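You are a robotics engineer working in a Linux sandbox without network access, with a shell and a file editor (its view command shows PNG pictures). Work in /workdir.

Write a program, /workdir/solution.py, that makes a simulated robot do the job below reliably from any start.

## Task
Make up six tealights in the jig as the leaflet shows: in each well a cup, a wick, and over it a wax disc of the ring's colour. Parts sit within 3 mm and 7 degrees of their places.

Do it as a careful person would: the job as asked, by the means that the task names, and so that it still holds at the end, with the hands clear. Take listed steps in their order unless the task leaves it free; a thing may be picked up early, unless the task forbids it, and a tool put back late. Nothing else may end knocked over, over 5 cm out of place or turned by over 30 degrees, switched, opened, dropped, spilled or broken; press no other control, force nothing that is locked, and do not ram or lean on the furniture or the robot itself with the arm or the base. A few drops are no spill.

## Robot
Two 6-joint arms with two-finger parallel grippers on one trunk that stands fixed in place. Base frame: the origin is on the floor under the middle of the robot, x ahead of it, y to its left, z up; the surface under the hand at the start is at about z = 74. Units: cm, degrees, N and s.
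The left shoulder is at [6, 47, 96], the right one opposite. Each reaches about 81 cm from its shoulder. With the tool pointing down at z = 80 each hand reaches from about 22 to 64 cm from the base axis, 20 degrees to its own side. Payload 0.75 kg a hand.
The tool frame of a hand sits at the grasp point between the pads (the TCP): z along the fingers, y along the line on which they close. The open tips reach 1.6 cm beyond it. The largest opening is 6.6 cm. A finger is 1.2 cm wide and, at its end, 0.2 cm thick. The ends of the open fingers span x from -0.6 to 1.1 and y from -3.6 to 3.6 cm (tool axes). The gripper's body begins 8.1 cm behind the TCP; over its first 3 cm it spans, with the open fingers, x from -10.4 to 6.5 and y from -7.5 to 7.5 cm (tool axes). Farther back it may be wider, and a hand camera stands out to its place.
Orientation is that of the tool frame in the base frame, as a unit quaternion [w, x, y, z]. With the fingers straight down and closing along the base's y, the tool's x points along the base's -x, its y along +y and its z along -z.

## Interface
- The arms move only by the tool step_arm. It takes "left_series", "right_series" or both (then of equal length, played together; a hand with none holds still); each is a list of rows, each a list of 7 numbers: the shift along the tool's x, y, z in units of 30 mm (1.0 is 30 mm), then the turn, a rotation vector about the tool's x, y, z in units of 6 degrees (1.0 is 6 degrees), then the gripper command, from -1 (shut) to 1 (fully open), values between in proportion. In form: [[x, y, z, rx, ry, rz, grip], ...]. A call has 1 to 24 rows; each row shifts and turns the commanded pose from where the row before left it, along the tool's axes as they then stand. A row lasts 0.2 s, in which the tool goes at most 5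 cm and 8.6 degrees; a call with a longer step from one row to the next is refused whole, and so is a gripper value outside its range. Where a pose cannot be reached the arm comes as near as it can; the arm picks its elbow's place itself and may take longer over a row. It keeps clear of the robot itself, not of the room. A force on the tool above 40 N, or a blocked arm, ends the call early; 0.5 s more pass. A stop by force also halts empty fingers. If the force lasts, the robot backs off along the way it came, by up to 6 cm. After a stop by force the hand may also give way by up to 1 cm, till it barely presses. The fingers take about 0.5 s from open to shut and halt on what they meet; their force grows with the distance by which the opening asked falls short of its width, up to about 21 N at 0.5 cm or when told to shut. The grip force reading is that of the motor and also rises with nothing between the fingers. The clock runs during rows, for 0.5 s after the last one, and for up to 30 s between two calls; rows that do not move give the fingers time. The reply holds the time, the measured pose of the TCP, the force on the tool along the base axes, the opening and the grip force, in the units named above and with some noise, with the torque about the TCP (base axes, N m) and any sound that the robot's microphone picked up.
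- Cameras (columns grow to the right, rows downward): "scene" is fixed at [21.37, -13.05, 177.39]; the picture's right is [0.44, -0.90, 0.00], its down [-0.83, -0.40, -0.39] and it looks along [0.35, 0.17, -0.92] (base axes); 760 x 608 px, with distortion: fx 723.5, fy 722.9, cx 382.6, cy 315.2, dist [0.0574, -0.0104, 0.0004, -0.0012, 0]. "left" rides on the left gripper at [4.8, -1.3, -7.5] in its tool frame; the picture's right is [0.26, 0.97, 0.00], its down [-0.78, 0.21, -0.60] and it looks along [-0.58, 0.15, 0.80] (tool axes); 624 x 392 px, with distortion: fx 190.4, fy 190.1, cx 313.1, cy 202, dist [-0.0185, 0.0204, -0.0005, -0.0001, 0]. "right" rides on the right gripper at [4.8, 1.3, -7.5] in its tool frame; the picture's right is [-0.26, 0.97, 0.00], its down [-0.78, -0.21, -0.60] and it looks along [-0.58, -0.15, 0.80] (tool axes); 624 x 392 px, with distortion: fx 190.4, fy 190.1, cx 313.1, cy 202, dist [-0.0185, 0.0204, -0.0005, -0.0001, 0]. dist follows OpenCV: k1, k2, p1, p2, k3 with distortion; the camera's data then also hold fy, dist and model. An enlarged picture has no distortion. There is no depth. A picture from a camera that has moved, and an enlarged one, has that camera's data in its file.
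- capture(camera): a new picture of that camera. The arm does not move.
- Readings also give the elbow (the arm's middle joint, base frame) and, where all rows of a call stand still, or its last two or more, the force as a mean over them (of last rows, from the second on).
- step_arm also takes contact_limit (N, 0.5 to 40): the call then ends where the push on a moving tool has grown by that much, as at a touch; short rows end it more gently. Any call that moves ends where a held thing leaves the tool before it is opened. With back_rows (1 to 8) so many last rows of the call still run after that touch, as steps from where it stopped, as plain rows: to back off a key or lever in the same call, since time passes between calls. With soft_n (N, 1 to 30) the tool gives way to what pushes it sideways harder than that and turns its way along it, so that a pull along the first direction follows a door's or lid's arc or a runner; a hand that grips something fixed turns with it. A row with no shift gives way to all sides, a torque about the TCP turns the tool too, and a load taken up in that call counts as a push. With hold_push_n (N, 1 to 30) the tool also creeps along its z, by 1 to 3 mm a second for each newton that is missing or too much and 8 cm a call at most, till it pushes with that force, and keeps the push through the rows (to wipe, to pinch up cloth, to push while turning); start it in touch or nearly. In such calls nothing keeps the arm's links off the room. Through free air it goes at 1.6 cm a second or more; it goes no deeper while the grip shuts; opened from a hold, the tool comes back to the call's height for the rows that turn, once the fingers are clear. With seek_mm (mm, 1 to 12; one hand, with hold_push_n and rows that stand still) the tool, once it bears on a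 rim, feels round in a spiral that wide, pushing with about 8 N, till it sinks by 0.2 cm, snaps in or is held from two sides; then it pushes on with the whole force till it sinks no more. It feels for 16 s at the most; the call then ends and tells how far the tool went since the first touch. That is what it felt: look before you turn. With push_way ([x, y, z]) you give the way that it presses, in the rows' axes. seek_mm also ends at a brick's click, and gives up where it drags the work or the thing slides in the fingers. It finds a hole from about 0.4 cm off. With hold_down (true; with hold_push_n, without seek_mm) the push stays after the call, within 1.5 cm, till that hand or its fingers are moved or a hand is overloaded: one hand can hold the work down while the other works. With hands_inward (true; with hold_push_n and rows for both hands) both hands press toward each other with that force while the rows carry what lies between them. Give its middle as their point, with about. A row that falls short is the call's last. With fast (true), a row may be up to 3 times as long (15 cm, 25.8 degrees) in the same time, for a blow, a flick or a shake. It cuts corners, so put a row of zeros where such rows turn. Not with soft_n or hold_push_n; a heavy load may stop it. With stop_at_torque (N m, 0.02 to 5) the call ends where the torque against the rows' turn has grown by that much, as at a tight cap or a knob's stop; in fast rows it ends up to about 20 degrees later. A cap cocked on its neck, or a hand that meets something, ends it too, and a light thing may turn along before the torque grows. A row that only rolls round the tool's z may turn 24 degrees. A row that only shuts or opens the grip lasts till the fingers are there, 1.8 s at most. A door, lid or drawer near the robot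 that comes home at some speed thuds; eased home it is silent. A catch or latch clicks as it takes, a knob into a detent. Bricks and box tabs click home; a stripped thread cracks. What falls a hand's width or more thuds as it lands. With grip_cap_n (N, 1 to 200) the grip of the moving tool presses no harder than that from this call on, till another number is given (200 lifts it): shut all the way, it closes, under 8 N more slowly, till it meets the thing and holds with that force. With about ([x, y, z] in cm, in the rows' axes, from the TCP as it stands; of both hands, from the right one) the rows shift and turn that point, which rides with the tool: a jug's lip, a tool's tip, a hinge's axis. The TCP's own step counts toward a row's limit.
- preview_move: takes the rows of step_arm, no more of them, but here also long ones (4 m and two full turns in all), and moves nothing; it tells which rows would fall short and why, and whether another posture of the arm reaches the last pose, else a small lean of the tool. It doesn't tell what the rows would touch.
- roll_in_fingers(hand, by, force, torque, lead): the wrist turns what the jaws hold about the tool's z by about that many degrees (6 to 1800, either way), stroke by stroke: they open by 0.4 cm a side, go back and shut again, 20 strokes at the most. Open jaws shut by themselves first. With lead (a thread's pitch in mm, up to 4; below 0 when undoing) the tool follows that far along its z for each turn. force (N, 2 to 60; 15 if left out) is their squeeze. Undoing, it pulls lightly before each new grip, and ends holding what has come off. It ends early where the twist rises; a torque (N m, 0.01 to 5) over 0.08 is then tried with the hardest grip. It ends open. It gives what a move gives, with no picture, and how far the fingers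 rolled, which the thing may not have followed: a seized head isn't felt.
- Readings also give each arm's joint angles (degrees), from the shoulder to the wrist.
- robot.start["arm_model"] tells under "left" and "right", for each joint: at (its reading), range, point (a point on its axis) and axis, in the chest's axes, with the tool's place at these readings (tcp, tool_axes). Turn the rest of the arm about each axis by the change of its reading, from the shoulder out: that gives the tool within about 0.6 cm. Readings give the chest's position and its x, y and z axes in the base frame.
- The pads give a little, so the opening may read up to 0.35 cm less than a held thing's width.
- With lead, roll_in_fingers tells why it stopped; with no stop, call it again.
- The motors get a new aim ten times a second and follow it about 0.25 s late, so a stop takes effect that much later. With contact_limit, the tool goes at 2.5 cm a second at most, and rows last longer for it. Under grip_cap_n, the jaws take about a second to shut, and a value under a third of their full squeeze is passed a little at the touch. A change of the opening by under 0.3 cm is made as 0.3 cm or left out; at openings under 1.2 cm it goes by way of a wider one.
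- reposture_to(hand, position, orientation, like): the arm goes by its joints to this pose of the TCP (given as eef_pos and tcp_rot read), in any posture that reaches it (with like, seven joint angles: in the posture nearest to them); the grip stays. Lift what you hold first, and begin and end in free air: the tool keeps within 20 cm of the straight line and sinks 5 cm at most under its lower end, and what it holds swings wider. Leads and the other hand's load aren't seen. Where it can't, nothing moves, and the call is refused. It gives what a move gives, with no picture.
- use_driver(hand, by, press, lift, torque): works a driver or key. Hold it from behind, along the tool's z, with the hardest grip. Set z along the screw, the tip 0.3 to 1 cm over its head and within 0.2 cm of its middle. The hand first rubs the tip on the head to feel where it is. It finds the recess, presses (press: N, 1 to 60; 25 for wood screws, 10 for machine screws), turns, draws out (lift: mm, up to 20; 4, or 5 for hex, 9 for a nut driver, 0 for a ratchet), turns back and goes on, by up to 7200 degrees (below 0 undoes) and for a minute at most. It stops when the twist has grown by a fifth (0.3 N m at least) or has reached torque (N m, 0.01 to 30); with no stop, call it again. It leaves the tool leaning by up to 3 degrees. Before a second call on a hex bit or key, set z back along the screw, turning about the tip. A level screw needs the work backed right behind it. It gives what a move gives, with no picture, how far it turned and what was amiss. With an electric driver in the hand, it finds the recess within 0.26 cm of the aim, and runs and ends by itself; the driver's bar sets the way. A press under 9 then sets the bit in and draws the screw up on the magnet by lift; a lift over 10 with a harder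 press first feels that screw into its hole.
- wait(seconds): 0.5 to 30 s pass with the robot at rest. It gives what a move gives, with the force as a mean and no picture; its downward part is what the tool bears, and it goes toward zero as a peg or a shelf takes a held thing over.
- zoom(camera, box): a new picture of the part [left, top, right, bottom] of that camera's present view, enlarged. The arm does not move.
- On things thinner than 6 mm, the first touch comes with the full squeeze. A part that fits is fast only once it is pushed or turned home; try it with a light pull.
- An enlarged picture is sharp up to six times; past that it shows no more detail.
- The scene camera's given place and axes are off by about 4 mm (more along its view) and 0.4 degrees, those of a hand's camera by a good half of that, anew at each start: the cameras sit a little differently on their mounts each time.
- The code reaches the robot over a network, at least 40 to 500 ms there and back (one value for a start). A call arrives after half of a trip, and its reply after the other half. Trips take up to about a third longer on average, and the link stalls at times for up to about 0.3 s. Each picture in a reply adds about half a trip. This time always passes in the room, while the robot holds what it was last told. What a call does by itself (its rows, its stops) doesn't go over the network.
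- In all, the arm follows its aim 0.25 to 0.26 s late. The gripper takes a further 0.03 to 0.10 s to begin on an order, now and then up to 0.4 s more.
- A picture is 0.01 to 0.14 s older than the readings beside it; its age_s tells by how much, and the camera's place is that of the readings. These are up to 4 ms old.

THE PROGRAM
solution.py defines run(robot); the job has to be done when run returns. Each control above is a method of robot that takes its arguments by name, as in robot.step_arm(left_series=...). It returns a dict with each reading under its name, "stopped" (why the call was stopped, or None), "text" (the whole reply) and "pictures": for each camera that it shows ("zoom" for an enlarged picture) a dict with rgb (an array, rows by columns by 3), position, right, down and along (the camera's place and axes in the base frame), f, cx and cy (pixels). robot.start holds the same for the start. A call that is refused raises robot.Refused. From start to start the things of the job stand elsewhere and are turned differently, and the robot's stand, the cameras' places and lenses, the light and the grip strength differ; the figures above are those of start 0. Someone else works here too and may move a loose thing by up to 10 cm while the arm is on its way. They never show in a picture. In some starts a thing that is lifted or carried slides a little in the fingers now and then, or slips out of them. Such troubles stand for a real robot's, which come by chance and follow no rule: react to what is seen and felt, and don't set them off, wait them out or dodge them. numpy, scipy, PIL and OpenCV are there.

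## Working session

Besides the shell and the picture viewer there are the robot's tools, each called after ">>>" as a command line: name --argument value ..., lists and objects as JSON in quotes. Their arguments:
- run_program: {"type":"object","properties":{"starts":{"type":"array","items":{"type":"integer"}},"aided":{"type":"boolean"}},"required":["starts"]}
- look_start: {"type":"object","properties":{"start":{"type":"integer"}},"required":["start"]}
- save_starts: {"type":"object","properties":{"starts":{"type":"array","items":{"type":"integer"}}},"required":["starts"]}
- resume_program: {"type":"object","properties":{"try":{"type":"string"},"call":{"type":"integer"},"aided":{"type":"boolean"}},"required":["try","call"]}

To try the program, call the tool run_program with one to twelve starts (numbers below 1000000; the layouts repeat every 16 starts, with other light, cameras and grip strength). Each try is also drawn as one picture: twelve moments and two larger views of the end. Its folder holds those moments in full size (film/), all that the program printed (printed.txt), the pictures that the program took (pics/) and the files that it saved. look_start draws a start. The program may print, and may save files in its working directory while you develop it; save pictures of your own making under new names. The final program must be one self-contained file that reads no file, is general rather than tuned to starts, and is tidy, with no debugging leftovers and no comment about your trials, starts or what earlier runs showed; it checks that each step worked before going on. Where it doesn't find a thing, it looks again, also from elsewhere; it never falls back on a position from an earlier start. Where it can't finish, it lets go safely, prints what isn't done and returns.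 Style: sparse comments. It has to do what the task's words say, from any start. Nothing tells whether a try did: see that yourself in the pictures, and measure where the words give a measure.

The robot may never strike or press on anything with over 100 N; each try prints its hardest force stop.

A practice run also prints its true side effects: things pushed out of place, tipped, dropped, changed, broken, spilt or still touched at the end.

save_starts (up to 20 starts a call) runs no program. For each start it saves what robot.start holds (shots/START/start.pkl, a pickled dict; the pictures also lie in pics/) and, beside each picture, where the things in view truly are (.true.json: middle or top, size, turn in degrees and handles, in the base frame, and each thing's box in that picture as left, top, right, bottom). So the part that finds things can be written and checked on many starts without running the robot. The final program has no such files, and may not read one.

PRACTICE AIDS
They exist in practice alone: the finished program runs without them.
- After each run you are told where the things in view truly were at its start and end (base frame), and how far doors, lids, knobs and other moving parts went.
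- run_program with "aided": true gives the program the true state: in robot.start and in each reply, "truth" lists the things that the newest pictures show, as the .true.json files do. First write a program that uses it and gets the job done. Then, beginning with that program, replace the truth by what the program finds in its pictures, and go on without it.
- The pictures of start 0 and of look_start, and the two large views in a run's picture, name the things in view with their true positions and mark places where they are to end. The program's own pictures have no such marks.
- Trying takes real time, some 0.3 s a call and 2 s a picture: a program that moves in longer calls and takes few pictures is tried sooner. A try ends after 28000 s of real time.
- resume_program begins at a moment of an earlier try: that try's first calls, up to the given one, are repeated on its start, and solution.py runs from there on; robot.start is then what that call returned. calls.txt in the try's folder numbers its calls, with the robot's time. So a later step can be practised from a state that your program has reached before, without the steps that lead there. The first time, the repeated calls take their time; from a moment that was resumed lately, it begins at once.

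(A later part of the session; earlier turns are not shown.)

```bash
cd /workdir && cat dev/p1_geom.py dev/p2_arm.py
```

```text
"""Make up six tealights in the jig: cups, then wicks, then wax discs. Lengths are in cm."""
from dataclasses import dataclass, replace
from itertools import product

import cv2
import numpy as np
from scipy.optimize import least_squares
from scipy.spatial.transform import Rotation

UP = np.array([0.0, 0.0, 1.0])
TABLE = 74.0
TOOL_DOWN = np.diag([-1.0, 1.0, -1.0])
rad, deg, norm = np.radians, np.degrees, np.linalg.norm


# ---------------------------------------------------------------- geometry

def unit(v):
    v = np.asarray(v, float)
    return v / np.maximum(norm(v, axis=-1, keepdims=True), 1e-9)


def dot(a, b):
    return (a * b).sum(-1)


def turn(v):
    v = np.asarray(v, float)
    return Rotation.from_rotvec(v.reshape(-1, 3)).as_matrix().reshape(v.shape + (3,))


def about(axis, angle):
    return turn(np.asarray(angle, float)[..., None] * np.eye(3)[axis])


def rotvec(R):
    return Rotation.from_matrix(R).as_rotvec()


def angle_between(a, b):
    return deg(np.arccos(np.clip(dot(unit(a), unit(b)), -1, 1)))


def wrap(a):
    return (a + np.pi) % (2 * np.pi) - np.pi


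def heading(a):
    a = np.asarray(a, float)
    return np.stack([np.cos(a), np.sin(a), 0 * a], -1)


def swing(a, b):
    """The shortest rotation that takes direction a to direction b."""
    return turn(unit(np.cross(a, b)) * rad(angle_between(a, b))[..., None])


def basis(n):
    u = unit(np.cross(n, [0.6, 0.48, 0.64]))
    return u, np.cross(n, u)


class Chain:
    """Waist, shoulder, elbow, forearm roll, wrist pitch and tool roll of one arm."""
    TRUNK = np.array([13.4, 80.9])  # x and z of its upper front edge
    BALLS = np.array([[x, side * y, z, radius] for side in (-1, 1) for x, y, z, radius in (
        (0, 2, -1.1, 7.5), (-0.4, 2.6, -7.7, 9.7), (-10.9, 2.4, -11.8, 4.8), (0.7, 1, -19.5, 7.2))])

    def __init__(self, model, chest):
        point = np.array(model['point']) + chest
        self.shoulder = point[1]
        self.upper = norm(point[3] - point[1])
        self.fore = norm(point[5] - point[3])
        self.hand = norm(np.array(model['tcp']) + chest - point[5])
        rise = np.arcsin((point[3, 2] - point[1, 2]) / self.upper)
        self.lowest = rise + rad(model['at'][1] - model['range'][1][1])

    def links(self, q):
        waist = about(2, q[..., 0])
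        elbow = self.shoulder + self.upper * (waist @ about(1, -q[..., 1]))[..., 0]
        fore = waist @ about(1, -q[..., 1] - q[..., 2])
        wrist = elbow + self.fore * fore[..., 0]
        rolled = fore @ about(0, q[..., 3])
        R = rolled @ about(1, q[..., 4] + np.pi / 2) @ about(2, q[..., 5])
        axes = [waist[..., 2], -waist[..., 1], -waist[..., 1], fore[..., 0], rolled[..., 1], R[..., 2]]
        return elbow, wrist, wrist + self.hand * R[..., 2], R, axes

    def pose(self, q):
        return self.links(q)[2:4]

    def levers(self, q, behind):
        """How a point so far behind the TCP moves with each joint."""
        elbow, wrist, tcp, R, axes = self.links(q)
        pivots = [self.shoulder, self.shoulder, elbow, wrist, wrist, wrist]
        return np.stack([np.cross(a, tcp - behind * R[..., 2] - o) for a, o in zip(axes, pivots)], -1)

    def joints(self, p, R):
        w = p - self.hand * R[..., 2] - self.shoulder
        a, b = self.upper, self.fore
        span = np.minimum(norm(w, axis=-1), a + b - 1e-6)
        q0 = np.arctan2(w[..., 1], w[..., 0])
        q1 = np.arcsin(w[..., 2] / norm(w, axis=-1)) + np.arccos(
            np.clip((a * a + span ** 2 - b * b) / (2 * a * span), -1, 1))
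        q2 = -np.arccos(np.clip((span ** 2 - a * a - b * b) / (2 * a * b), -1, 1))
        M = np.swapaxes(about(2, q0) @ about(1, -q1 - q2), -1, -2) @ R
        q3 = np.arctan2(M[..., 1, 2], -M[..., 2, 2])
        q4 = np.arccos(np.clip(M[..., 0, 2], -1, 1))
        q5 = np.arctan2(M[..., 0, 1], -M[..., 0, 0])
        return np.stack([q0, q1, q2, q3, q4, q5], -1)

    def clearance(self, q):
        """How far the balls round the hand that the robot keeps off its trunk are from it."""
        p, R = self.pose(q)
        beyond = (p[..., None, :] + self.BALLS[:, :3] @ np.swapaxes(R, -1, -2))[..., ::2] - self.TRUNK
        return (norm(np.maximum(beyond, 0), axis=-1) - self.BALLS[:, 3]).min(-1)

    def margin(self, q):
        """About the degrees left before a joint limit, full stretch, the wrist's singularity or the trunk."""
        d = deg(q)
        return np.min([d[..., 1] - deg(self.lowest), (-d[..., 2] - 22) / 2, (d[..., 2] + 160) / 2,
                       (115 - abs(d[..., 3])) / 2, (d[..., 4] - 14) / 2, 124 - d[..., 4],
                       165 - abs(d[..., 5]), 3 * self.clearance(q) - 3], axis=0)

    def station(self, bearing, radius, height, roll=0):
        """The joint angles with the tool pointing down at this place about the shoulder."""
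        p = self.shoulder * [1, 1, 0] + radius * heading(rad(bearing)) + height * UP
        return self.joints(p, about(2, rad(bearing)) @ TOOL_DOWN @ about(2, rad(roll)))


# ---------------------------------------------------------------- arms

# Cross-sections of a finger in the tool frame, from its tip back.
FINGER = np.array([[[x, y, z] for x in xs for y in ys] for z, xs, ys in (
    (1.6, (-0.6, 0.75), (0, 0.25)), (-4, (-1.7, 1.9), (0.2, 2.8)), (-7, (-2.3, 3), (0.3, 3)))])
OPEN = 6.6


def past_fingers(view, p, R, width):
    for side, piece in product((-1, 1), (FINGER[:2], FINGER[1:])):
        view = view.without(p + (piece.reshape(-1, 3) + [0, width / 2, 0]) * [1, side, 1] @ R.T, 0.06)
    return replace(view, tool=(p, R))


class Stopped(Exception):
    """A move ended early."""


class Arm:
    """One arm, with a fitted model of where its hand truly is and of the friction in its joints."""

    PRIOR = np.r_[rad([2.5] * 6 + [0.1, 2, 2, 2, 2, 0.1]), [0.5] * 3, rad([0.3] * 3), [0.2] * 3, rad([0.3] * 3)]
    LAG = rad([[-0.17, -0.74, -0.1, -0.13, -0.3, -0.15], [0.17, 0.16, 0.56, 0.13, 0.15, 0.15]])
    LAG_PER_CM = rad([[0, 0.021, 0, 0.08, 0.04, 0], [0, 0.051, 0, 0.08, 0.04, 0]])

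    def __init__(self, robot, side):
        self.robot, self.side, self.outward = robot, side, 1 if side == 'left' else -1
        self.chain = Chain(robot.start['arm_model'][side], np.round(robot.start['chest position'], 1))
        self.fault, self.sightings = np.zeros(24), []
        self.extra_lag, self.way = np.zeros((2, 6)), np.zeros(6, int)
        self.read(robot.start)
        self.lose_step()
        self.opening, self.lens = OPEN, robot.start['pictures'][side]
        p, R = self.chain.pose(self.q)
        self.mount = R.T @ (self.lens['position'] - p), R.T @ camera_axes(self.lens)
        self.sight = past_fingers(View.of(self.lens, *self.mount), np.zeros(3), np.eye(3), OPEN)

    def read(self, reply):
        R = Rotation.from_quat(np.roll(reply[self.side + '_tcp_rot'], -1)).as_matrix()
        self.q = self.chain.joints(np.array(reply[self.side + '_eef_pos']), R)
        self.width, self.posture = reply[self.side + '_width'], list(reply[self.side + '_joint angles'])
        return reply

    def pose(self, q=None, fault=None):
        """The true pose of the tool: joint offsets, sag under the hand's weight and a shift of the base."""
        q, x = self.q if q is None else q, self.fault if fault is None else fault
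        p, R = self.chain.pose(q + x[:6] - x[6:12] * self.chain.levers(q, 13)[..., 2, :] / 30)
        base = turn(x[15:18])
        return (p - self.chain.shoulder) @ base.T + self.chain.shoulder + x[12:15], base @ R

    def camera(self, q=None, fault=None):
        x = self.fault if fault is None else fault
        p, R = self.pose(q, x)
        return p + R @ (self.mount[0] + x[18:21]), R @ turn(x[21:24]) @ self.mount[1]

    def solve(self, p, R):
        """The readings at which the tool truly has this pose."""
        q = goal = self.chain.joints(p, R)
        for _ in range(4):
            q = q + wrap(goal - self.chain.joints(*self.pose(q)))
        return q

    def reaches(self, points, R):
        return self.chain.margin(self.solve(points, np.tile(R, (len(points), 1, 1)))) > -2

    def within_reach(self, p, R):
        """The point, drawn toward the shoulder as far as it takes to reach it."""
        points = p + np.arange(20)[:, None] * unit((self.chain.shoulder - p) * [1, 1, 0])
        return points[np.argmax(self.reaches(points, R))]

    def calibrate(self):
        q, position, axes = (np.array(column) for column in zip(*self.sightings))

        def misfit(x):
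            p, R = self.camera(q, x)
            spin = rotvec(R @ np.swapaxes(axes, 1, 2))
            shift = p - position + np.cross(spin, 12 * axes[..., 2])
            return np.r_[shift.ravel() / 0.03, spin.ravel() / rad(0.08), x / self.PRIOR]

        self.fault = least_squares(misfit, self.fault, x_scale=self.PRIOR, loss='soft_l1', f_scale=2).x

    def look(self, points=None):
        """A hand-camera picture, enlarged on the given points."""
        box = frame(self.lens, *self.camera(), points)
        picture = self.robot.zoom(camera=self.side, box=box)['pictures']['zoom']
        R = camera_axes(picture) @ self.mount[1].T
        self.q = self.chain.joints(picture['position'] - R @ self.mount[0], R)
        return past_fingers(View.of(picture, *self.camera()), *self.pose(), self.width)

    def lag(self, q):
        """How far each joint trails its command, going down and going up."""
        return self.LAG + self.LAG_PER_CM * self.chain.levers(q, 13)[2] + self.extra_lag

    def lose_step(self):
        self.aim, self.command, self.sent, self.in_step = self.q, self.q, self.chain.pose(self.q), False

    def sync(self):
        """Make the robot's commanded pose equal to the one kept here. Only for free air."""
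        command = self.q + self.lag(self.q).mean(0)
        p, R = self.chain.pose(command)
        orientation = np.roll(Rotation.from_matrix(R).as_quat(), 1)
        try:
            self.read(self.robot.reposture_to(hand=self.side, position=p.tolist(), orientation=orientation.tolist(),
                                              like=self.posture))
        except self.robot.Refused:
            return
        self.aim, self.command, self.sent, self.in_step = self.q, command, (p, R), True

    def send(self, commands, **options):
        rows, (p, R) = [], self.sent
        for command in commands:
            there, turned = self.chain.pose(command)
            angle = max(norm(rotvec(R.T @ turned)), *abs(command - self.command))
            count = int(max(norm(there - p) / 4.6, deg(angle) / 8)) + 1
            for there, turned in zip(*self.chain.pose(np.linspace(self.command, command, count + 1)[1:])):
                shift, spin = np.round(R.T @ (there - p), 2), np.round(deg(rotvec(R.T @ turned)), 2)
                rows.append([*shift / 3, *spin / 6, self.opening / 3.3 - 1])
                p, R = p + R @ shift, R @ turn(rad(spin))
            self.command, self.sent = command, (p, R)
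        for batch in np.array_split(np.array(rows), (len(rows) + 23) // 24):
            reply = self.read(self.robot.step_arm(**{self.side + '_series': batch.tolist()}, **options))
            if reply['stopped'] or 'out of reach' in reply['text']:
                self.lose_step()
                raise Stopped(reply['stopped'] or f'the {self.side} hand fell short')

    def follow(self, path, learn=True, **options):
        """Run through joint readings, leading each moving joint by its friction."""
        commands, start = [], self.q
        for q in path:
            moving, lag = abs(q - self.aim) > 1e-5, self.lag(q)
            self.way = np.where(moving, q > self.aim, self.way)
            lead = np.where(moving, lag[self.way, range(6)], lag.mean(0))
            if not commands:
                commands.append(self.aim + 0.7 * lead + 0.3 * lag.mean(0))
            commands.append(q + lead)
            self.aim = q
        self.send(commands + commands[-1:], **options)
        if learn:
            moved = moving & ((self.q - start) * (2 * self.way - 1) > rad(0.5))
            self.extra_lag[self.way, range(6)] += 0.25 * moved * np.clip(self.aim - self.q, -0.008, 0.008)

    def move(self, points, R, step=2.0, **options):
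        """Go straight to each point in turn."""
        path, (p0, R0) = [], self.pose(self.aim)
        for p in np.reshape(points, (-1, 3)):
            spin = rotvec(R @ R0.T)
            share = eased(max(norm(p - p0) / step, deg(norm(spin)) / (2.5 * step)))
            path.extend(self.solve(p0 + share * (p - p0), turn(share * spin) @ R0))
            p0, R0 = p, R
        self.follow(path, **options)

    def raised(self, q, height):
        """The joint angles with the shoulder lifted till the TCP is at least that high."""
        for _ in range(2):
            lift = np.maximum(height - self.pose(q)[0][..., 2], 0) / self.chain.levers(q, 0)[..., 2, 1]
            q = q + lift[..., None] * np.eye(6)[1]
        return q

    def sweep(self, stops, step=3.5):
        """Turn the joints evenly from stop to stop, without letting the tool dip."""
        if not self.in_step:
            self.sync()
        path, start = [], self.aim
        for stop in stops:
            p, R = self.pose(np.linspace(start, stop, 20))
            length = norm(np.diff(p, axis=0), axis=1).sum()
            spin = deg(norm(rotvec(R[1:] @ np.swapaxes(R[:-1], 1, 2)), axis=1)).sum()
            share = eased(max(length / step, spin / (2 * step)))
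            q = self.raised(start + share * (stop - start), p[0, 2] + share[:, 0] * (p[-1, 2] - p[0, 2]))
            path.extend(self.raised(q, self.pose(q)[0][:, 2] + 2 * np.maximum(0.3 - self.chain.clearance(q), 0)))
            start = stop
        self.follow(path)

    def travel(self, p, R, height=84.0):
        """Rise to the height, swing round and come down on the pose."""
        ends = self.aim, self.solve(p, R)
        self.sweep([self.raised(q, height) for q in ends if self.pose(q)[0][2] < height - 0.3] + [ends[1]])

    def settle(self, p, sideways, upward, tries, point=np.zeros(3), keep_pressing=False):
        """Nudge the joints till a point of the tool is at p. The shoulder sticks badly on its way up."""
        tolerance, push = np.array([sideways, sideways, upward]), np.zeros((2, 6))
        masks = [np.r_[mask, 0] for mask in np.ndindex(2, 2, 2, 2, 2) if 0 < sum(mask) < 4]
        for attempt in range(tries + 1):
            tcp, R = self.pose()
            miss, self.aim = (p - tcp - R @ point) / tolerance, self.q
            last = attempt == tries or max(norm(miss[:2]), abs(miss[2])) < 1
            if attempt == tries and norm(miss * tolerance) > 0.15 and not keep_pressing:
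                self.send([self.q + self.lag(self.q).mean(0)])
            if norm(miss * tolerance) > (1.5 if not last else 0.6 if keep_pressing else 0.2 + norm(tolerance)):
                raise Stopped(f'the {self.side} hand is held up')
            if last:
                return
            J = self.chain.levers(self.q, -point[2]) / tolerance[:, None]
            steps = [np.clip(mask * np.linalg.lstsq(J * mask, miss, rcond=None)[0], -0.035, 0.035) for mask in masks]
            step = min(steps, key=lambda s: norm(J @ s - miss) + 0.25 * np.count_nonzero(s) + 1.5 * (s[1] > 0)
                       + 0.5 * deg(norm(s)))
            way, lag, self.aim = (step > 0).astype(int), self.lag(self.q), self.q + step
            self.send([self.aim + np.where(step, (lag + push)[way, range(6)], lag.mean(0))] * 2)
            short = (step != 0) * (self.aim - self.q)
            push[way, range(6)] += 0.6 * short + rad(0.04) * np.sign(step) * (short * step > 0.7 * step ** 2)
            push = np.clip(push, -0.012, 0.012)

    def fingers(self, opening, force=200):
        self.opening = opening
        self.send([self.command] * 2, grip_cap_n=force)

    def park(self):
        self.travel(*self.pose(self.chain.station(-self.outward * 66, 22, 98)), 88)
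        self.sync()

    def come_round(self):
        """From far out to the side, fold in close to the base before swinging past the furniture there."""
        if self.outward * self.q[0] > rad(45):
            for bearing, radius, roll in ((90, 35, -90), (90, 11, -90), (0, 11, -90), (-20, 27, 0)):
                self.sweep([self.chain.station(self.outward * bearing, radius, 107, self.outward * roll)], 2.5)


def eased(count):
    """Shares of a way for about so many rows, slower at both ends."""
    t = np.linspace(0, 1, int(count * 1.25) + 3)[1:, None]
    return t - 0.6 * np.sin(2 * np.pi * t) / (2 * np.pi)
```

```bash
cd /workdir && cat dev/p6_job.py
```

```text
# ---------------------------------------------------------------- the job

class Lost(Exception):
    """A thing is not where it was expected, or cannot be handled there."""


class Bench:
    """What is known of the work place, and the ways of looking at it."""
    HOVER = TABLE + 7.2

    def __init__(self, robot):
        self.arms, self.busy = [Arm(robot, side) for side in ('left', 'right')], None
        self.scene, self.jig, self.table = Scene(robot), Jig(), None
        self.loose, self.doubted, self.colours, self.searched_in_vain = [], [], [], []
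        self.stacks, self.latest = [{} for _ in Jig.WELLS], None

    @property
    def placed(self):
        return [part.carried(self.jig.p, self.jig.R) for stack in self.stacks for part in stack.values()]

    def use(self, arm):
        if self.busy not in (None, arm):
            self.busy.park()
        self.busy = arm

    def nearest_arm(self, p):
        return min(self.arms, key=lambda arm: norm(p - arm.chain.shoulder))

    def lookout(self, arm, target, height):
        """The handiest pose at that height over the target in which the tool points at it, or as near it as can be."""
        for shortfall in range(0, 20, 2):
            aim = target + shortfall * unit((arm.chain.shoulder - target) * [1, 1, 0])
            R = leans(arm, aim)
            p = aim + R[..., 2] * height / R[:, 2:, 2]
            cost = strain(arm, p, R) + 10 * np.maximum(1 - self.table.room(p, R, [OPEN]), 0)
            if cost.min() < 20:
                return p[cost.argmin()], R[cost.argmin()]
        raise Lost('a place is out of reach')

    def fit_jig(self, view, p, R, extra=(), **options):
        for part in [part.carried(p, R) for stack in self.stacks for part in stack.values()] + list(extra):
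            view = view.without(part.surface(), 0.1)
        return self.jig.fit([view], p, R, **options)

    def find_jig(self):
        """Find the jig with the scene camera, which the first sight of it also sets level."""
        self.use(None)
        middle, first = np.array([46, 0, TABLE]), self.jig.p is None
        view = self.scene.look(cube(middle, np.array([28, 30, 0])))
        p, R, _ = self.jig.search(view, middle, 22, rad(np.arange(-90, 90, 1.5)) + (0 if first else self.jig.yaw))
        view = self.scene.look(cube(p, np.array([11, 11, 0])))
        p, R, quality = self.fit_jig(view, p, R)
        if quality < 0.25:
            raise Lost('the jig is not in sight')
        if first:
            rings = (p + Jig.WELLS @ R.T)[:, None] + 2.45 * heading(np.arange(24) * np.pi / 12)
            redness = np.median(-np.diff(np.log(view.colour(rings) + 5))[..., 0], 1)
            self.white = np.median(redness)
            self.colours = [colour_name(value - self.white) for value in redness]
            p, R = self.scene.level(p, R, Jig.TOP)
        self.jig.place(np.r_[p[:2], Jig.TOP], R)

    def sight_jig(self, arm, reach, twist):
        """The jig's pose as the hand camera sees it, and that view."""
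        view = arm.look(self.jig.bounds(1 + reach / 2))
        p, R, spans = self.jig.p, self.jig.R, (0.4, 0.25, 0.12, 0.06, 0.04)
        if reach:
            p, R, _ = self.jig.search(view, p, reach, self.jig.yaw + rad(np.arange(-twist, twist + 1)))
            spans = (0.8, 0.6) + spans
        p, R, quality = self.fit_jig(view, p, R, spans=spans)
        return (p, R, view) if quality > 0.3 else None

    def calibrate(self, arm, count):
        """Fit the arm's model to views of the jig from postures that differ widely."""
        self.use(arm)
        self.beware()
        arm.sightings, arm.opening = [], OPEN
        R = (leans(arm, self.jig.p, 36)[:, None] @ about(2, rad([-90, -45, 0, 45, 90]))).reshape(-1, 3, 3)
        p = self.jig.p - 10 * R[..., 2]
        cost = np.where(self.table.room(p, R, [OPEN]) > 3, strain(arm, p, R), np.inf)
        q, k = arm.solve(p, R) * [2, 2, 2, 1, 1, 0.5], cost.argmin()
        novelty = np.where(cost < cost[k] + 0.25 * count, np.inf, 0)
        for _ in range(2 * count):
            arm.travel(p[k], R[k])
            sight = self.sight_jig(arm, 4 if len(arm.sightings) < 3 else 2, 8)
            if sight:
                place, axes, view = sight
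                spin = self.jig.R @ axes.T
                arm.sightings.append((arm.q, self.jig.p + spin @ (view.position - place), spin @ view.axes))
                arm.calibrate()
            if len(arm.sightings) == count:
                return
            novelty = np.minimum(novelty, norm(q - q[k], axis=1))
            k = novelty.argmax()
        raise Lost('the hand camera does not find the jig')

    def sift(self, view, centre, reach, axes):
        """The parts that a view shows near the centre. Upright ones are sought apart: many lines pass for a wick."""
        found = []
        for shape in axes:
            guesses = match(shape, axes[shape][:1], [view], centre, reach, int(0.7 * reach)) \
                + match(shape, axes[shape][1:], [view], centre, reach, int((2.5 if shape is WICK else 1.5) * reach))
            for guess in guesses:
                part = self.table.rest(guess, view.position)
                if guess.score < (0.4 if shape is WICK else 0.15) or not self.table.may_hold(part.p):
                    continue
                part = self.table.rest(refine(part, [view], stiffness=(4, 4, 400, 30, 30, 30)), view.position)
                if part.score > 0.35 and self.credible(part, view):
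                    found.append(self.coloured(part, view))
        return found

    def credible(self, part, view):
        in_well = self.well_under(part) is not None
        return plausible(part, view, self.table.on_mat(part), in_well) and not self.bare_well(part, view)

    def bare_well(self, part, view):
        """Whether what has the outline of a cup is an empty well, with a floor no brighter than the jig's top."""
        well, out = self.well_under(part), heading(np.arange(32) * np.pi / 16)
        if part.shape is not CUP or well is None:
            return False
        floor = view.colour(self.jig.wells[well] - Jig.DEPTH * UP + np.reshape([0.4, 0.8, 1.2], (3, 1, 1)) * out)
        top = view.colour(self.jig.wells[well] + 3 * out[None])
        return np.percentile(floor[..., 1], 90) + 5 < 1.5 * (np.median(top[..., 1]) + 5)

    def well_under(self, part):
        distance = norm((self.jig.wells - part.middle)[:, :2], axis=1)
        return distance.argmin() if distance.min() < 2.6 else None

    def coloured(self, part, view):
        if part.shape is DISC:
            return replace(part, colour=colour_name(np.median(-np.diff(face(part, view))[:, 0]) - self.white))
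        return part

    def adopt(self, found):
        """Keep the likeliest sightings, as many of each kind as are still to be placed."""
        found = [replace(part, score=part.score - 0.15 * self.doubts(part.middle))
                 for part in found if not self.accounted(part)]
        found = distinct([part for part in found if part.score > 0.22] + self.loose)
        self.loose = [part for shape in SHAPES for part in
                      [part for part in found if part.shape is shape][:len(self.lacking(shape))]]

    def doubts(self, p):
        """How often something has gone wrong at this point."""
        return sum(norm(p - spot) < 1.5 for spot in self.doubted)

    def accounted(self, part):
        """Whether a sighting is only that of something already placed, or of the well itself."""
        well = self.well_under(part)
        if well is None:
            return False
        if part.shape is WICK and part.tilt > 12:
            return part.score < 0.5
        return part.shape in self.stacks[well] or part.score < 0.55 or (
            part.shape is DISC and WICK not in self.stacks[well] and part.middle[2] < Jig.TOP + 0.5)

    def lacking(self, shape):
        return [well for well, stack in enumerate(self.stacks) if shape not in stack]

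    def missing(self, shape):
        """Whether fewer parts of this kind are surely in sight than are still to be placed."""
        return sum(part.shape is shape and part.score > 0.45 for part in self.loose) < len(self.lacking(shape))

    def survey(self):
        """Find the jig and, if any is unaccounted for, the parts."""
        self.find_jig()
        if self.table is None:
            self.table = Table(self.scene.look(cube(np.array([52, 0, TABLE]), np.array([24, 56, 0]))), self.jig)
        if any(map(self.missing, SHAPES)):
            centres = [np.array([x, y, TABLE + 1.5]) for x, y in product((31, 48, 65), np.arange(-42.5, 45, 17))]
            self.adopt([part for centre in centres for part in
                        self.sift(self.scene.look(cube(centre, np.array([11, 11, 1.5]))), centre, 12.5, USUAL)])

    def wanted(self, shape):
        """Each loose part of this kind with each well that it could go into."""
        return [(part, well) for part in self.loose for well in self.lacking(shape)
                if part.shape is shape and part.colour in ('', self.colours[well])]

    def search(self, shape):
        """Go over the table with the hand cameras, from where a part was last handled, till none is missing."""
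        spots = [np.array([x, y, TABLE + 1.5]) for x, y in product(range(24, 75, 10), range(-50, 51, 10))]
        spots = sorted([*self.jig.wells, *filter(self.table.may_hold, spots)], key=lambda p: norm(p - self.latest))
        axes = {shape: np.vstack([RESTING[shape], LEANING[shape]])}
        self.beware()
        for centre in [part.middle for part in self.loose if part.shape is shape and part.score <= 0.45] + spots:
            arm = self.nearest_arm(centre + [0, 15 * np.sign(self.latest[1]), 0])
            self.use(arm)
            arm.opening = OPEN
            arm.travel(*self.lookout(arm, centre, 11), 86)
            found = self.sift(arm.look(cube(centre, np.array([9, 9, 1]))), centre, 7.5, axes)
            self.adopt([part for part in found if part.score - self.table.oddness(part) > 0.5])
            if self.wanted(shape) and not self.missing(shape):
                return
        self.searched_in_vain.append(shape)
        self.table.scope += 6
        raise Lost(f'a {shape.name} is not in sight')

    def identify(self, part, views):
        """The part's pose as the views show it, near where it was."""
        shape, well, spans = part.shape, self.well_under(part), (0.2, 0.15, 0.1, 0.06)
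        in_cup = well is not None and CUP in self.stacks[well] and shape is WICK
        fits = [refine(replace(part, in_cup=in_cup), views, spans)]
        for axes, count, gives in ((RESTING[shape], 3, (1e6, 10)), (LEANING[shape], 6, (10,))):
            guesses = match(shape, axes, views, part.middle, 2.5, count, in_cup)
            if count == 3:
                guesses += [self.table.rest(match(shape, axes, [view], part.middle, 2.5, 1, in_cup)[0], view.position)
                            for view in views]
            guesses += [guess.flipped() for guess in guesses if shape is DISC]
            fits += [refine(guess, views, spans, (4, 4, 4, give, give, 10)) for guess, give in product(guesses, gives)]
        fits = [fit for fit in fits if fit.score > 0.35 and self.table.hover(fit) > -0.5
                and any(self.credible(fit, view) for view in views)]
        if not fits:
            self.doubted.append(part.middle)
            raise Lost(f'no {shape.name} there')
        best = max(fits, key=lambda fit: self.merit(fit, views))
        return replace(best, colour=part.colour, score=max(best.score, 0.5))

    def merit(self, part, views):
        ends = np.mean([ends_show(part, view) for view in views]) if part.shape is WICK else 1
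        return part.score - 0.3 * (1 - ends) - self.table.oddness(part)

    def look_twice(self, arm, part, p, R):
        """Views of a part past the open fingers, from two places to either side of the pose."""
        self.table.beware(self.table.heights(self.loose + self.placed + [part]))
        side = unit(R[:, 1] * [1, 1, 0])
        steps = np.array(list(product(np.arange(-7, 8), (-4, -2.5, -1, 0.5, 2), (0, 2))))
        places, turned = p + steps @ [side, np.cross(UP, side), UP], np.tile(R, (len(steps), 1, 1))
        seen = arm.sight.shows((np.vstack([part.surface()[::3], cube(part.middle, 1.3)]) - places[:, None]) @ R)
        cost = 10 * (1 - seen.mean(1)) + 0.02 * dot(steps, steps) + 0.2 * abs(steps[:, 1] + 1) \
            + 5 * np.maximum(1 - self.table.room(places, turned, [OPEN]), 0) + 100 * ~arm.reaches(places, R)
        cost = cost + cost[:, None] + 0.6 * np.maximum(7 - abs(steps[:, 0] - steps[:, :1]), 0)
        arm.opening, views = OPEN, []
        for place in sorted(places[list(np.unravel_index(cost.argmin(), cost.shape))], key=lambda a: -norm(a - p)):
            self.go(arm, place, R)
            views.append(arm.look(cube(part.middle, 3.2)))
        return views

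    def go(self, arm, p, R):
        """Move on at hovering height, or higher for a long way or a turn."""
        here, turned = arm.pose()
        arm.travel(p, R, self.HOVER + 3 * (norm(here - p) > 10 or norm(rotvec(R @ turned.T)) > 0.3))

    def seat(self, shape, well):
        """The part as it is to sit in the well: a wick or disc goes by the cup."""
        centre = self.stacks[well][CUP].p if CUP in self.stacks[well] else Jig.WELLS[well]
        return Part(shape, np.r_[centre[:2], shape.seat - Jig.DEPTH], np.eye(3)).carried(self.jig.p, self.jig.R)

    def in_seat(self, seat, views):
        """The best fit of a part in this seat or, for a disc, cocked in the cup over it."""
        spans = (0.2, 0.14, 0.09, 0.06)
        if seat.shape is not DISC:
            stiffness = (4, 4, 1e3 if seat.shape is WICK else 4, 10, 10, 10)
            return refine(replace(seat, in_cup=seat.shape is WICK), views, spans, stiffness)
        level = [refine(replace(seat, p=seat.p - 0.05 * UP + shift), views, spans, (4, 4, 4, 1e5, 1e5, 10))
                 for shift in np.vstack([0 * UP, 0.12 * cone((90, 4))])]
        cocked = [refine(guess, views, spans)
                  for guess in match(DISC, cone((0, 1), (10, 8), (22, 12)), views, seat.middle + 0.6 * UP, 1, 4)]
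        return max(level + [fit for fit in cocked if fit.middle[2] > seat.middle[2] + 0.25], key=lambda fit: fit.score)

    def next_well(self, part):
        """The well under the part, if such a part is the next to go into it."""
        well = self.well_under(part)
        due = well is not None and len(self.stacks[well]) == SHAPES.index(part.shape)
        return well if due and part.colour in ('', self.colours[well]) else None

    def claim(self, part, views):
        """Count the part as placed if the views show it seated in the well under it."""
        shape, well = part.shape, self.next_well(part)
        if well is None:
            return False
        seat = self.seat(shape, well)
        fit = replace(self.in_seat(seat, views), colour=part.colour)
        offset = fit.middle - seat.middle
        if fit.score < (0.25 if shape is WICK else 0.45) or all(self.bare_well(fit, view) for view in views):
            return False
        if shape is DISC and not any(self.credible(fit, view) for view in views):
            return False
        if fit.tilt > 5 or abs(offset[2]) > 0.22 or norm(offset[:2]) > (0.35 if shape is DISC else 0.22):
            return False
        self.stacks[well][shape] = fit.relative(self.jig.p, self.jig.R)
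        return True

    def audit(self):
        """Strike out the tealights that the scene camera does not show."""
        self.find_jig()
        view = self.scene.look(self.jig.bounds(1))
        for stack, colour in zip(self.stacks, self.colours):
            if DISC in stack and self.coloured(stack[DISC].carried(self.jig.p, self.jig.R), view).colour != colour:
                del stack[DISC]

    def beware(self, well=None, shift=0.0, others=()):
        """Set the obstacles for the hand, but for the wick of that well."""
        placed = [part.carried(self.jig.p, self.jig.R) for k, stack in enumerate(self.stacks)
                  for part in stack.values() if k != well or part.shape is CUP]
        self.table.beware(self.table.heights([*self.loose, *placed, *others]) + shift)
```

```bash
cd /workdir && cat dev/p5_plan.py
```

```text
# ---------------------------------------------------------------- the table

def lattice(*ranges):
    return np.array(list(product(*(np.linspace(a, b, int(abs(b - a) / 1.3) + 1) for a, b in ranges))))


def finger_points():
    share = np.linspace(0, 1, 10)[:, None, None] ** 1.6
    rings = np.concatenate([TIP + share * (FINGER[1] - TIP), np.linspace(FINGER[1], FINGER[2], 3)[1:]])
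    between = [rings[:, :2] + share * (rings[:, 2:] - rings[:, :2]) for share in (0, 0.33, 0.67, 1)]
    return np.reshape(between, (-1, 3))


TIP = FINGER[0]
FINGER_POINTS = finger_points()
BODY_POINTS = np.vstack([lattice((-4, 4), (-7.5, 7.5), (-8.1, -8.1)), lattice((-10.4, -4), (-3, 3), (-8.1, -8.1)),
                         lattice((-14, -14), (-3, 3), (-13, -13)), lattice((5, 6.4), (-2.7, 2.7), (-7.2, -7.2))])


class Table:
    """A height map of the table, its two mats and whatever else stands on it."""
    PITCH, CORNER, CELLS = 0.2, np.array([14.0, -62.0]), (380, 620)
    MAT, MAT_TOP = np.array([13.0, 11.0]), TABLE + 0.9

    def __init__(self, view, jig):
        self.jig, self.scope = jig, 15
        self.points = np.dstack([self.CORNER + np.indices(self.CELLS).transpose(1, 2, 0) * self.PITCH,
                                 np.full(self.CELLS, self.MAT_TOP)])
        x, y = self.points[..., 0], self.points[..., 1]
        photo = cv2.GaussianBlur(view.colour(self.points), (0, 0), 1) + 1
        seen = view.shows(self.points) & (x > 30) & (x < 82) & ~self.inside(jig.p, jig.R, jig.HALF + 2)
        bare = np.median(photo[seen & (x < 38) & (abs(y) < 40)], axis=0)
        dark = np.where(photo.sum(-1) < 0.5 * bare.sum(), 1, -1).astype(np.float32) * seen
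        self.floor = np.full(self.CELLS, TABLE)
        for _ in range(2):
            p, R, _ = align(self.mat_outline, *self.find_mat(dark), [view], (0.8, 0.5, 0.3), [1, 1, 1e5, 1e8, 1e8, 1])
            self.floor[self.inside(p, R, self.MAT)], dark[self.inside(p, R, self.MAT)] = self.MAT_TOP, -1
            seen &= ~self.inside(p, R, self.MAT + 1)
        tint = norm(photo / photo.sum(-1, keepdims=True) - bare / bare.sum(), axis=-1)
        other = cv2.morphologyEx(((tint > 0.018) & seen).astype(np.uint8), cv2.MORPH_CLOSE, np.ones((5, 5)))
        other = cv2.morphologyEx(other, cv2.MORPH_OPEN, np.ones((25, 25))) * (x > 38)
        depth = cv2.distanceTransform(other, cv2.DIST_L2, 3) * self.PITCH
        # Behind the mats the leaflet leans back; other large things are taken for trays.
        self.back = x[self.floor > TABLE].max() + 3.5
        self.fixed = np.maximum.reduce([self.floor, TABLE + 1.7 * (x - self.back),
                                        TABLE + other * (x < self.back) * np.clip(2.2 + 0.6 * depth, 3, 7)])
        self.fixed[x < 18.5] = TABLE + 13  # the robot itself
        self.near = self.far = self.fixed
        self.sure = cv2.erode(self.floor, np.ones((5, 5)))
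        self.off_mat = self.distances(self.floor == TABLE)

    def inside(self, p, R, half):
        return (abs((self.points - p) @ R[:, :2]) < half).all(-1)

    def find_mat(self, dark):
        small, best = np.ascontiguousarray(dark[::2, ::2]), (-np.inf,)
        offsets = (np.indices((101, 101)).transpose(1, 2, 0) - 50) * 2 * self.PITCH
        for yaw in rad(np.arange(-90, 90, 3)):
            beyond = (abs(offsets @ about(2, yaw)[:2, :2]) - self.MAT).max(-1)
            score = cv2.filter2D(small, -1, 2.0 * (beyond < 0) - (beyond < 2), borderType=cv2.BORDER_CONSTANT)
            i, j = np.unravel_index(score.argmax(), score.shape)
            best = max(best, (score[i, j], yaw, 2 * i, 2 * j))
        return self.points[best[2:]], about(2, best[1])

    def mat_outline(self, p, R, view):
        sides, t = heading(np.arange(4) * np.pi / 2)[:, None], np.linspace(-0.95, 0.95, 30)[:, None]
        tangents = np.cross(UP, sides) + 0 * t
        points = p + ((sides + t * tangents) * np.r_[self.MAT, 0]).reshape(-1, 3) @ R.T
        seen = view.shows(points)
        return points[seen], (tangents.reshape(-1, 3) @ R.T)[seen], np.ones(seen.sum())

    def cell(self, points):
        index = np.clip(np.round((points[..., :2] - self.CORNER) / self.PITCH), 0, np.subtract(self.CELLS, 1))
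        return tuple(np.moveaxis(index.astype(int), -1, 0))

    def ground(self, points):
        """The height of what a part at these points surely rests on."""
        local = ((points - self.jig.p) @ self.jig.R)[..., :2]
        in_well = norm(local[..., None, :] - Jig.WELLS[:, :2], axis=-1).min(-1) < 2.3
        on_jig = (abs(local) < Jig.HALF - 0.4).all(-1)
        return np.where(on_jig, Jig.TOP - Jig.DEPTH * in_well, self.sure[self.cell(points)])

    def on_mat(self, part):
        return self.sure[self.cell(part.middle)] > TABLE

    def may_hold(self, p):
        """Whether a part can have got to this point."""
        near = self.off_mat[self.cell(p)] < self.scope or norm(p - self.jig.p) < self.scope + 10
        return near and self.fixed[self.cell(p)] < TABLE + 3.4

    def oddness(self, part):
        """How unlikely it is that a part lies like this: it leans only where the ground has a step."""
        lean = abs(angle_between(RESTING[part.shape], UP) - part.tilt).min()
        propped = np.ptp(self.ground(part.middle + 2.3 * cone((90, 16)))) > 0 and lean > 10
        return 0.2 * max(abs(self.hover(part)) - 0.3, 0) + (0.03 if propped else 0.15) * min(lean / 2, 1)

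    def hover(self, part):
        points = part.surface()
        return (points[:, 2] - self.ground(points)).min()

    def rest(self, part, eye):
        """Slide the part along the line of sight till it lies on the ground."""
        ray = unit(part.middle - eye)
        for _ in range(2):
            part = replace(part, p=part.p - ray * self.hover(part) / ray[2])
        return part

    def heights(self, parts, with_jig=True):
        heights = self.fixed.copy()
        if with_jig:
            heights[self.inside(self.jig.p, self.jig.R, Jig.HALF)] = Jig.TOP
        for part in parts:
            points = part.surface()
            np.maximum.at(heights, self.cell(points), points[:, 2])
        return heights

    def distances(self, free):
        return cv2.distanceTransform(free.astype(np.uint8), cv2.DIST_L2, 5) * self.PITCH

    def gaps(self, heights):
        """Distance from each cell to the nearest thing on the table or to its front edge."""
        return self.distances((heights <= TABLE) & (self.points[..., 0] > 20))

    def beware(self, heights):
        self.near, self.far = cv2.dilate(heights, np.ones((3, 3))) + 0.12, cv2.dilate(heights, np.ones((9, 9))) + 0.5

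    def room(self, p, R, openings):
        """How far the hand stays above the heights to beware of, at each of these poses."""
        fingers = np.vstack([(FINGER_POINTS + [0, w / 2, 0]) * [1, side, 1] for w in openings for side in (-1, 1)])
        gaps = []
        for points, heights in ((fingers, self.near), (BODY_POINTS, self.far)):
            points = p[:, None] + points @ np.swapaxes(R, 1, 2)
            gaps.append((points[..., 2] - heights[self.cell(points)]).min(1))
        return np.minimum(*gaps)


# ---------------------------------------------------------------- planning

SQUEEZE = 8  # newtons
SPARE = 1.3  # how much wider than a part the fingers come and go


def strain(arm, p, R):
    """How awkward these tool poses are; infinite where out of reach. A stretched arm holds its aim badly."""
    cost, tilt = np.full(len(p), np.inf), angle_between(R[..., 2], -UP)
    near = tilt < 66
    near[near] = arm.chain.margin(arm.chain.joints(p[near], R[near])) > -10 if near.any() else False
    if near.any():
        q = arm.solve(p[near] + np.array([[UP * 0], [UP * 4]]), np.stack([R[near]] * 2))
        margin, (_, _, elbow, forearm, _, roll) = arm.chain.margin(q).min(0), q[0].T
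        cost[near] = np.where(margin > 0, 3 / (abs(margin) + 1.5) + 0.4 * (forearm ** 2 + roll ** 2)
                              + 0.35 / np.tan(np.clip(-elbow, 0.3, np.pi / 2)) ** 2 + (tilt[near] / 45) ** 2, np.inf)
    return cost


def leans(arm, p, most=54):
    """Tool orientations at this point that lean every way, with the hand camera toward the shoulder."""
    bearing = about(2, arm.chain.joints(p, TOOL_DOWN)[0])
    return bearing @ swing(UP, cone((0.01, 1), *((tilt, 16) for tilt in range(6, most + 1, 6)))) @ TOOL_DOWN


def cup_holds(R, lean):
    outline = np.linspace([FINGER[1, 0], TIP[0], TIP[2]], [TIP[0], TIP[2], FINGER[1, 2]], 80).reshape(-1, 3) @ R.T
    for overlap, side in product((0.5, 0.65, 0.8), (-1, 1)):
        rim = outline[:, 2].min() + overlap
        sunk = outline[outline[:, 2] < rim, 0]
        if abs(lean) < 61 and np.ptp(sunk) < 2.4:
            p = [-(sunk.min() + sunk.max()) / 2, side * CUP.pinch, CUP.height - rim]
            yield p, (lean / 25) ** 2 + 4 * (0.8 - overlap) + 3 * max(np.ptp(sunk) - 1.9, 0)


def wick_holds(R, lean):
    helpless = 4 * (lean > 85) + 4 * (lean > 95) + 8 * (lean < -70)  # the hand could not stand it up
    for height, (aside, depth) in product((1.1, 1.4, 1.8, 2.3), ((0.1, 0.45), (0.1, 0.3), (0.35, 0.16), (-0.3, 0.16))):
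        p = height * UP - R @ [aside, 0, 1.6 - depth]
        foot = (np.linspace([-0.75, 0, 0.1], [0.75, 0, 0.1], 7) - p) @ R
        if not np.any((foot[:, 2] < 1.75) & (abs(foot[:, 0] - 0.15) < 1.25 - 0.22 * foot[:, 2])):
            shallow = 6 * (0.45 - depth) * np.sin(rad(lean)) ** 2 + 5 * abs(aside - 0.15)
            yield p, (lean / 35) ** 2 + 2.3 - height + shallow + helpless


def disc_holds(R, lean):
    slant = min(abs(lean), 180 - abs(lean))
    if slant > 55:
        yield DISC.height / 2 * UP - 1.25 * R[:, 2], (lean / 25) ** 2
        return
    corner = TIP[-1 if R[2, 0] * R[2, 2] > 0 else 0, 0]
    touch = np.sign(corner) * 0.4 * min(slant / 25, 1)
    for level in (0.2, 0.35, 0.5, 0.65):
        overlap = DISC.height - level - abs(corner - touch) * np.sin(rad(slant))
        if overlap > 0.3:
            height = DISC.height - overlap if abs(lean) < 90 else overlap
            shallow = 10 * max(0.62 - overlap, 0) + 3 * abs(level - 0.5)
            yield height * UP - R @ [touch, 0, 1.6], (lean / 25) ** 2 + shallow


def holds(ways, width):
    """Ways to hold a part: tool poses in its frame, closing along its y, each with its drawback and width."""
    leaning = [(about(1, -rad(lean)) @ TOOL_DOWN, lean) for lean in np.arange(-150, 151, 7.5)]
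    return [(p, R, cost, width) for R, lean in leaning for p, cost in ways(R, lean)]


def foot_holds():
    """A lying wick can also be taken across its foot or by the foot's faces, if only to be laid down elsewhere."""
    for aside in (-0.2, 0.1, 0.35):
        for R in about(1, rad(np.arange(90, 271, 7.5))) @ TOOL_DOWN:
            yield -R @ [aside, 0, 1.28], R, 19 + 5 * abs(aside - 0.1), 1.45
        for side, askew in product((-1, 1), (0, 15, 30)):
            R = about(0, side * rad(90 - askew))
            yield [0, 0.55 * side, 0] - R @ [aside, 0, 1.33], R, 20 + 5 * abs(aside - 0.1) + (askew / 15) ** 2, 0.1


HOLDS = {shape: [np.array(column) for column in zip(*rows)] for shape, rows in (
    (CUP, holds(cup_holds, 0.1)), (WICK, holds(wick_holds, 0.1) + list(foot_holds())), (DISC, holds(disc_holds, 3.3)))}


def grasps(arm, table, part, slack):
    """Every hold turned round the part's axis, as tool poses with their costs."""
    p, R, _, widths = HOLDS[part.shape]
    spins = upright(part.axis) @ about(2, rad(np.arange(0, 360, 10 if part.tilt > 10 else 15)))
    p, R = part.p + p @ np.swapaxes(spins, 1, 2), spins[:, None] @ R
    cost = strain(arm, p.reshape(-1, 3), R.reshape(-1, 3, 3)).reshape(p.shape[:2])
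    for width in set(widths):
        fit = np.isfinite(cost) & (widths == width)
        room = table.room(p[fit], R[fit], (width, width + SPARE))
        cramped = 0.6 * np.exp(-np.maximum(room, 0) / 0.3) - 60 * np.minimum(room, 0)
        cost[fit] += np.where(room > -slack, cramped, np.inf)
    return p, R, cost


def deliveries(held, goal, like, tilt):
    """Tool poses that give the held part the goal's pose, but for a tilt that spares the wrist."""
    R = swing(like @ held.axis, goal.axis) @ like
    R = turn(unit(np.cross(R[:, 2], -UP)) * rad(tilt)) @ R
    R = turn(rad(np.arange(0, 360, 10))[:, None] * goal.axis) @ R
    return goal.p - R @ held.p, R


def unlike(R, like):
    """A cost for turning away from an orientation chosen before."""
    return 0 if like is None else 1.5 * np.sqrt(np.maximum(3 - (R * like).sum((-1, -2)), 0))


def centred(held):
    """The pose that a part takes between the closed fingers."""
    if held.shape is WICK and abs(held.axis[1]) > 0.7:
        return replace(held, p=held.p * [1, 0, 1], R=upright(unit(held.axis * [0, 1, 0])))
    middle, R = held.middle, upright(unit(held.axis * [1, 0, 1]))
    middle[1] = np.sign(middle[1]) * held.shape.pinch
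    return replace(held, p=middle - R[:, 2] * held.shape.height / 2, R=R)


def locate(held, views):
    """Where a part is between the fingers, from views in the tool frame. It can only have slid or swung there."""
    axes = about(1, rad(np.arange(-24, 25, 6))) @ held.axis
    across = unit(np.cross(held.p - views[0].position, [0, 1, 0]))
    guesses = [replace(held, p=held.p + slide * across) for slide in (0, -0.2, 0.2, -0.4, 0.4)]
    guesses += [centred(guess) for view in views for guess in match(held.shape, axes, [view], held.middle, 0.8, 3)]
    fits = [refine(guess, views, (0.14, 0.14, 0.1, 0.07, 0.06), (100, 400, 100, 3000, 300, 3000)) for guess in guesses]
    best = max(fits, key=lambda fit: fit.score - 0.08 * norm(fit.middle - held.middle)
               - 0.004 * angle_between(fit.axis, held.axis))
    return replace(best, colour=held.colour)


def xy(z):
    return np.stack([z.real, z.imag], -1)


def slides(centre, yaw, contacts, ways, steps):
    """Where the jig goes, step by step, under a fingertip; plane vectors are complex numbers."""
    path, ways, gyration = [], ways * np.exp(1j * yaw) * Jig.STEP, Jig.GYRATION ** 2
    for _ in range(steps):
        lever = contacts * np.exp(1j * yaw)
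        shift = (gyration * ways + lever * (ways * lever.conj()).real) / (gyration + abs(lever) ** 2)
        centre, yaw = centre + shift, yaw + (shift * lever.conj()).imag / gyration
        path.append((centre, yaw))
    return tuple(np.stack(column, -1) for column in zip(*path))


def handles(wells):
    """Where and which way a fingertip can push the jig: on its sides, and in the given wells."""
    rows = [(complex(*Jig.WELLS[well, :2]) + 2 * way, way, True)
            for well in wells for way in np.exp(1j * np.arange(16) * np.pi / 8)]
    for side, share, slant in product(range(4), np.linspace(-0.8, 0.8, 9), rad([-18, 0, 18])):
        out, half = 1j ** side, np.roll(Jig.HALF, side)
        rows.append((out * (half[0] + 1j * share * half[1]), -out * np.exp(1j * slant), False))
    return tuple(np.array(column) for column in zip(*rows))


def next_stroke(table, heights, shoulder, goal, remaining, wells):
    """The first stroke (point, way, length, in a well) of a cheap series that slides the jig to the goal, if any."""
    gaps, finger_room = table.gaps(heights), table.distances(heights <= Table.MAT_TOP)
    contacts, ways, hooked = handles(wells)
    rim = [[x, y] for x, y in product(np.linspace(-1, 1, 21), np.linspace(-1, 1, 15)) if max(abs(x), abs(y)) == 1]
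    rim, lengths = np.array(rim) * Jig.HALF @ [1, 1j], Jig.STEP * np.arange(1, 9)
    centre, yaw, cost, first = np.array([[complex(*table.jig.p[:2])]]), np.array([[table.jig.yaw]]), np.zeros(1), None
    left = remaining(centre - goal[0], wrap(yaw - goal[1])).item()
    urgency, plans = max(4 / left, 1), []
    for _ in range(6):
        point, way = centre + contacts * np.exp(1j * yaw), ways * np.exp(1j * yaw)
        out = (point[..., None] + way[..., None] * lengths) - complex(*shoulder[:2])
        reach = np.maximum(abs(out), abs(point - complex(*shoulder[:2]))[..., None])
        outward = (way[..., None] * out.conj()).real / abs(out)
        ramp = np.maximum(-outward, 0) * np.maximum(reach - np.where(hooked, 55, 47)[:, None], 0)
        cramped = finger_room[table.cell(xy(point - way))][..., None] < 1.2
        blocked = (reach > 69) | np.where(hooked[:, None], outward > 0.3, cramped)
        by_trunk = np.maximum(25.5 - np.minimum(out.real + shoulder[0], point.real[..., None]), 0)
        hemmed_in = np.maximum(23.5 - (point - 7 * way).real, 0)[..., None] * np.maximum(outward, 0) ** 2
        centres, yaws = slides(centre, yaw, contacts, ways, len(lengths))
        gap = gaps[table.cell(xy(centres[..., None] + rim * np.exp(1j * yaws)[..., None]))].min(-1)
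        total = cost[:, None, None] + 1 + (np.maximum(reach - 55, 0) / 12) ** 2 + (ramp / 8) ** 2 + 100 * blocked \
            + 2 * by_trunk ** 2 + hemmed_in + np.cumsum(2 * np.maximum(0.7 + 0.12 * lengths - gap, 0) ** 2, -1)
        outlook = total + urgency * remaining(centres - goal[0], wrap(yaws - goal[1]))
        order = np.argsort(outlook, axis=None)[:400]
        spots = np.round(np.c_[xy(centres.flat[order]), 12 * yaws.flat[order]])
        picked = np.unravel_index(order[np.sort(np.unique(spots, axis=0, return_index=True)[1])[:14]], outlook.shape)
        first = np.c_[picked[1], picked[2]] if first is None else first[picked[0]]
        centre, yaw, cost = centres[picked][:, None], yaws[picked][:, None], total[picked]
        rests = outlook[picked] - cost
        plans += [(price + 2 * rest, *stroke) for price, rest, stroke in zip(cost, rests, first)
                  if rest < 0.8 * urgency * left and price < 100]
    if not plans:
        return None
    _, handle, length = min(plans)
    point, way = (table.jig.R[:, :2] @ xy(z[handle]) for z in (contacts, ways))
    return table.jig.p + point, unit(way * [1, 1, 0]), lengths[length], hooked[handle]
```

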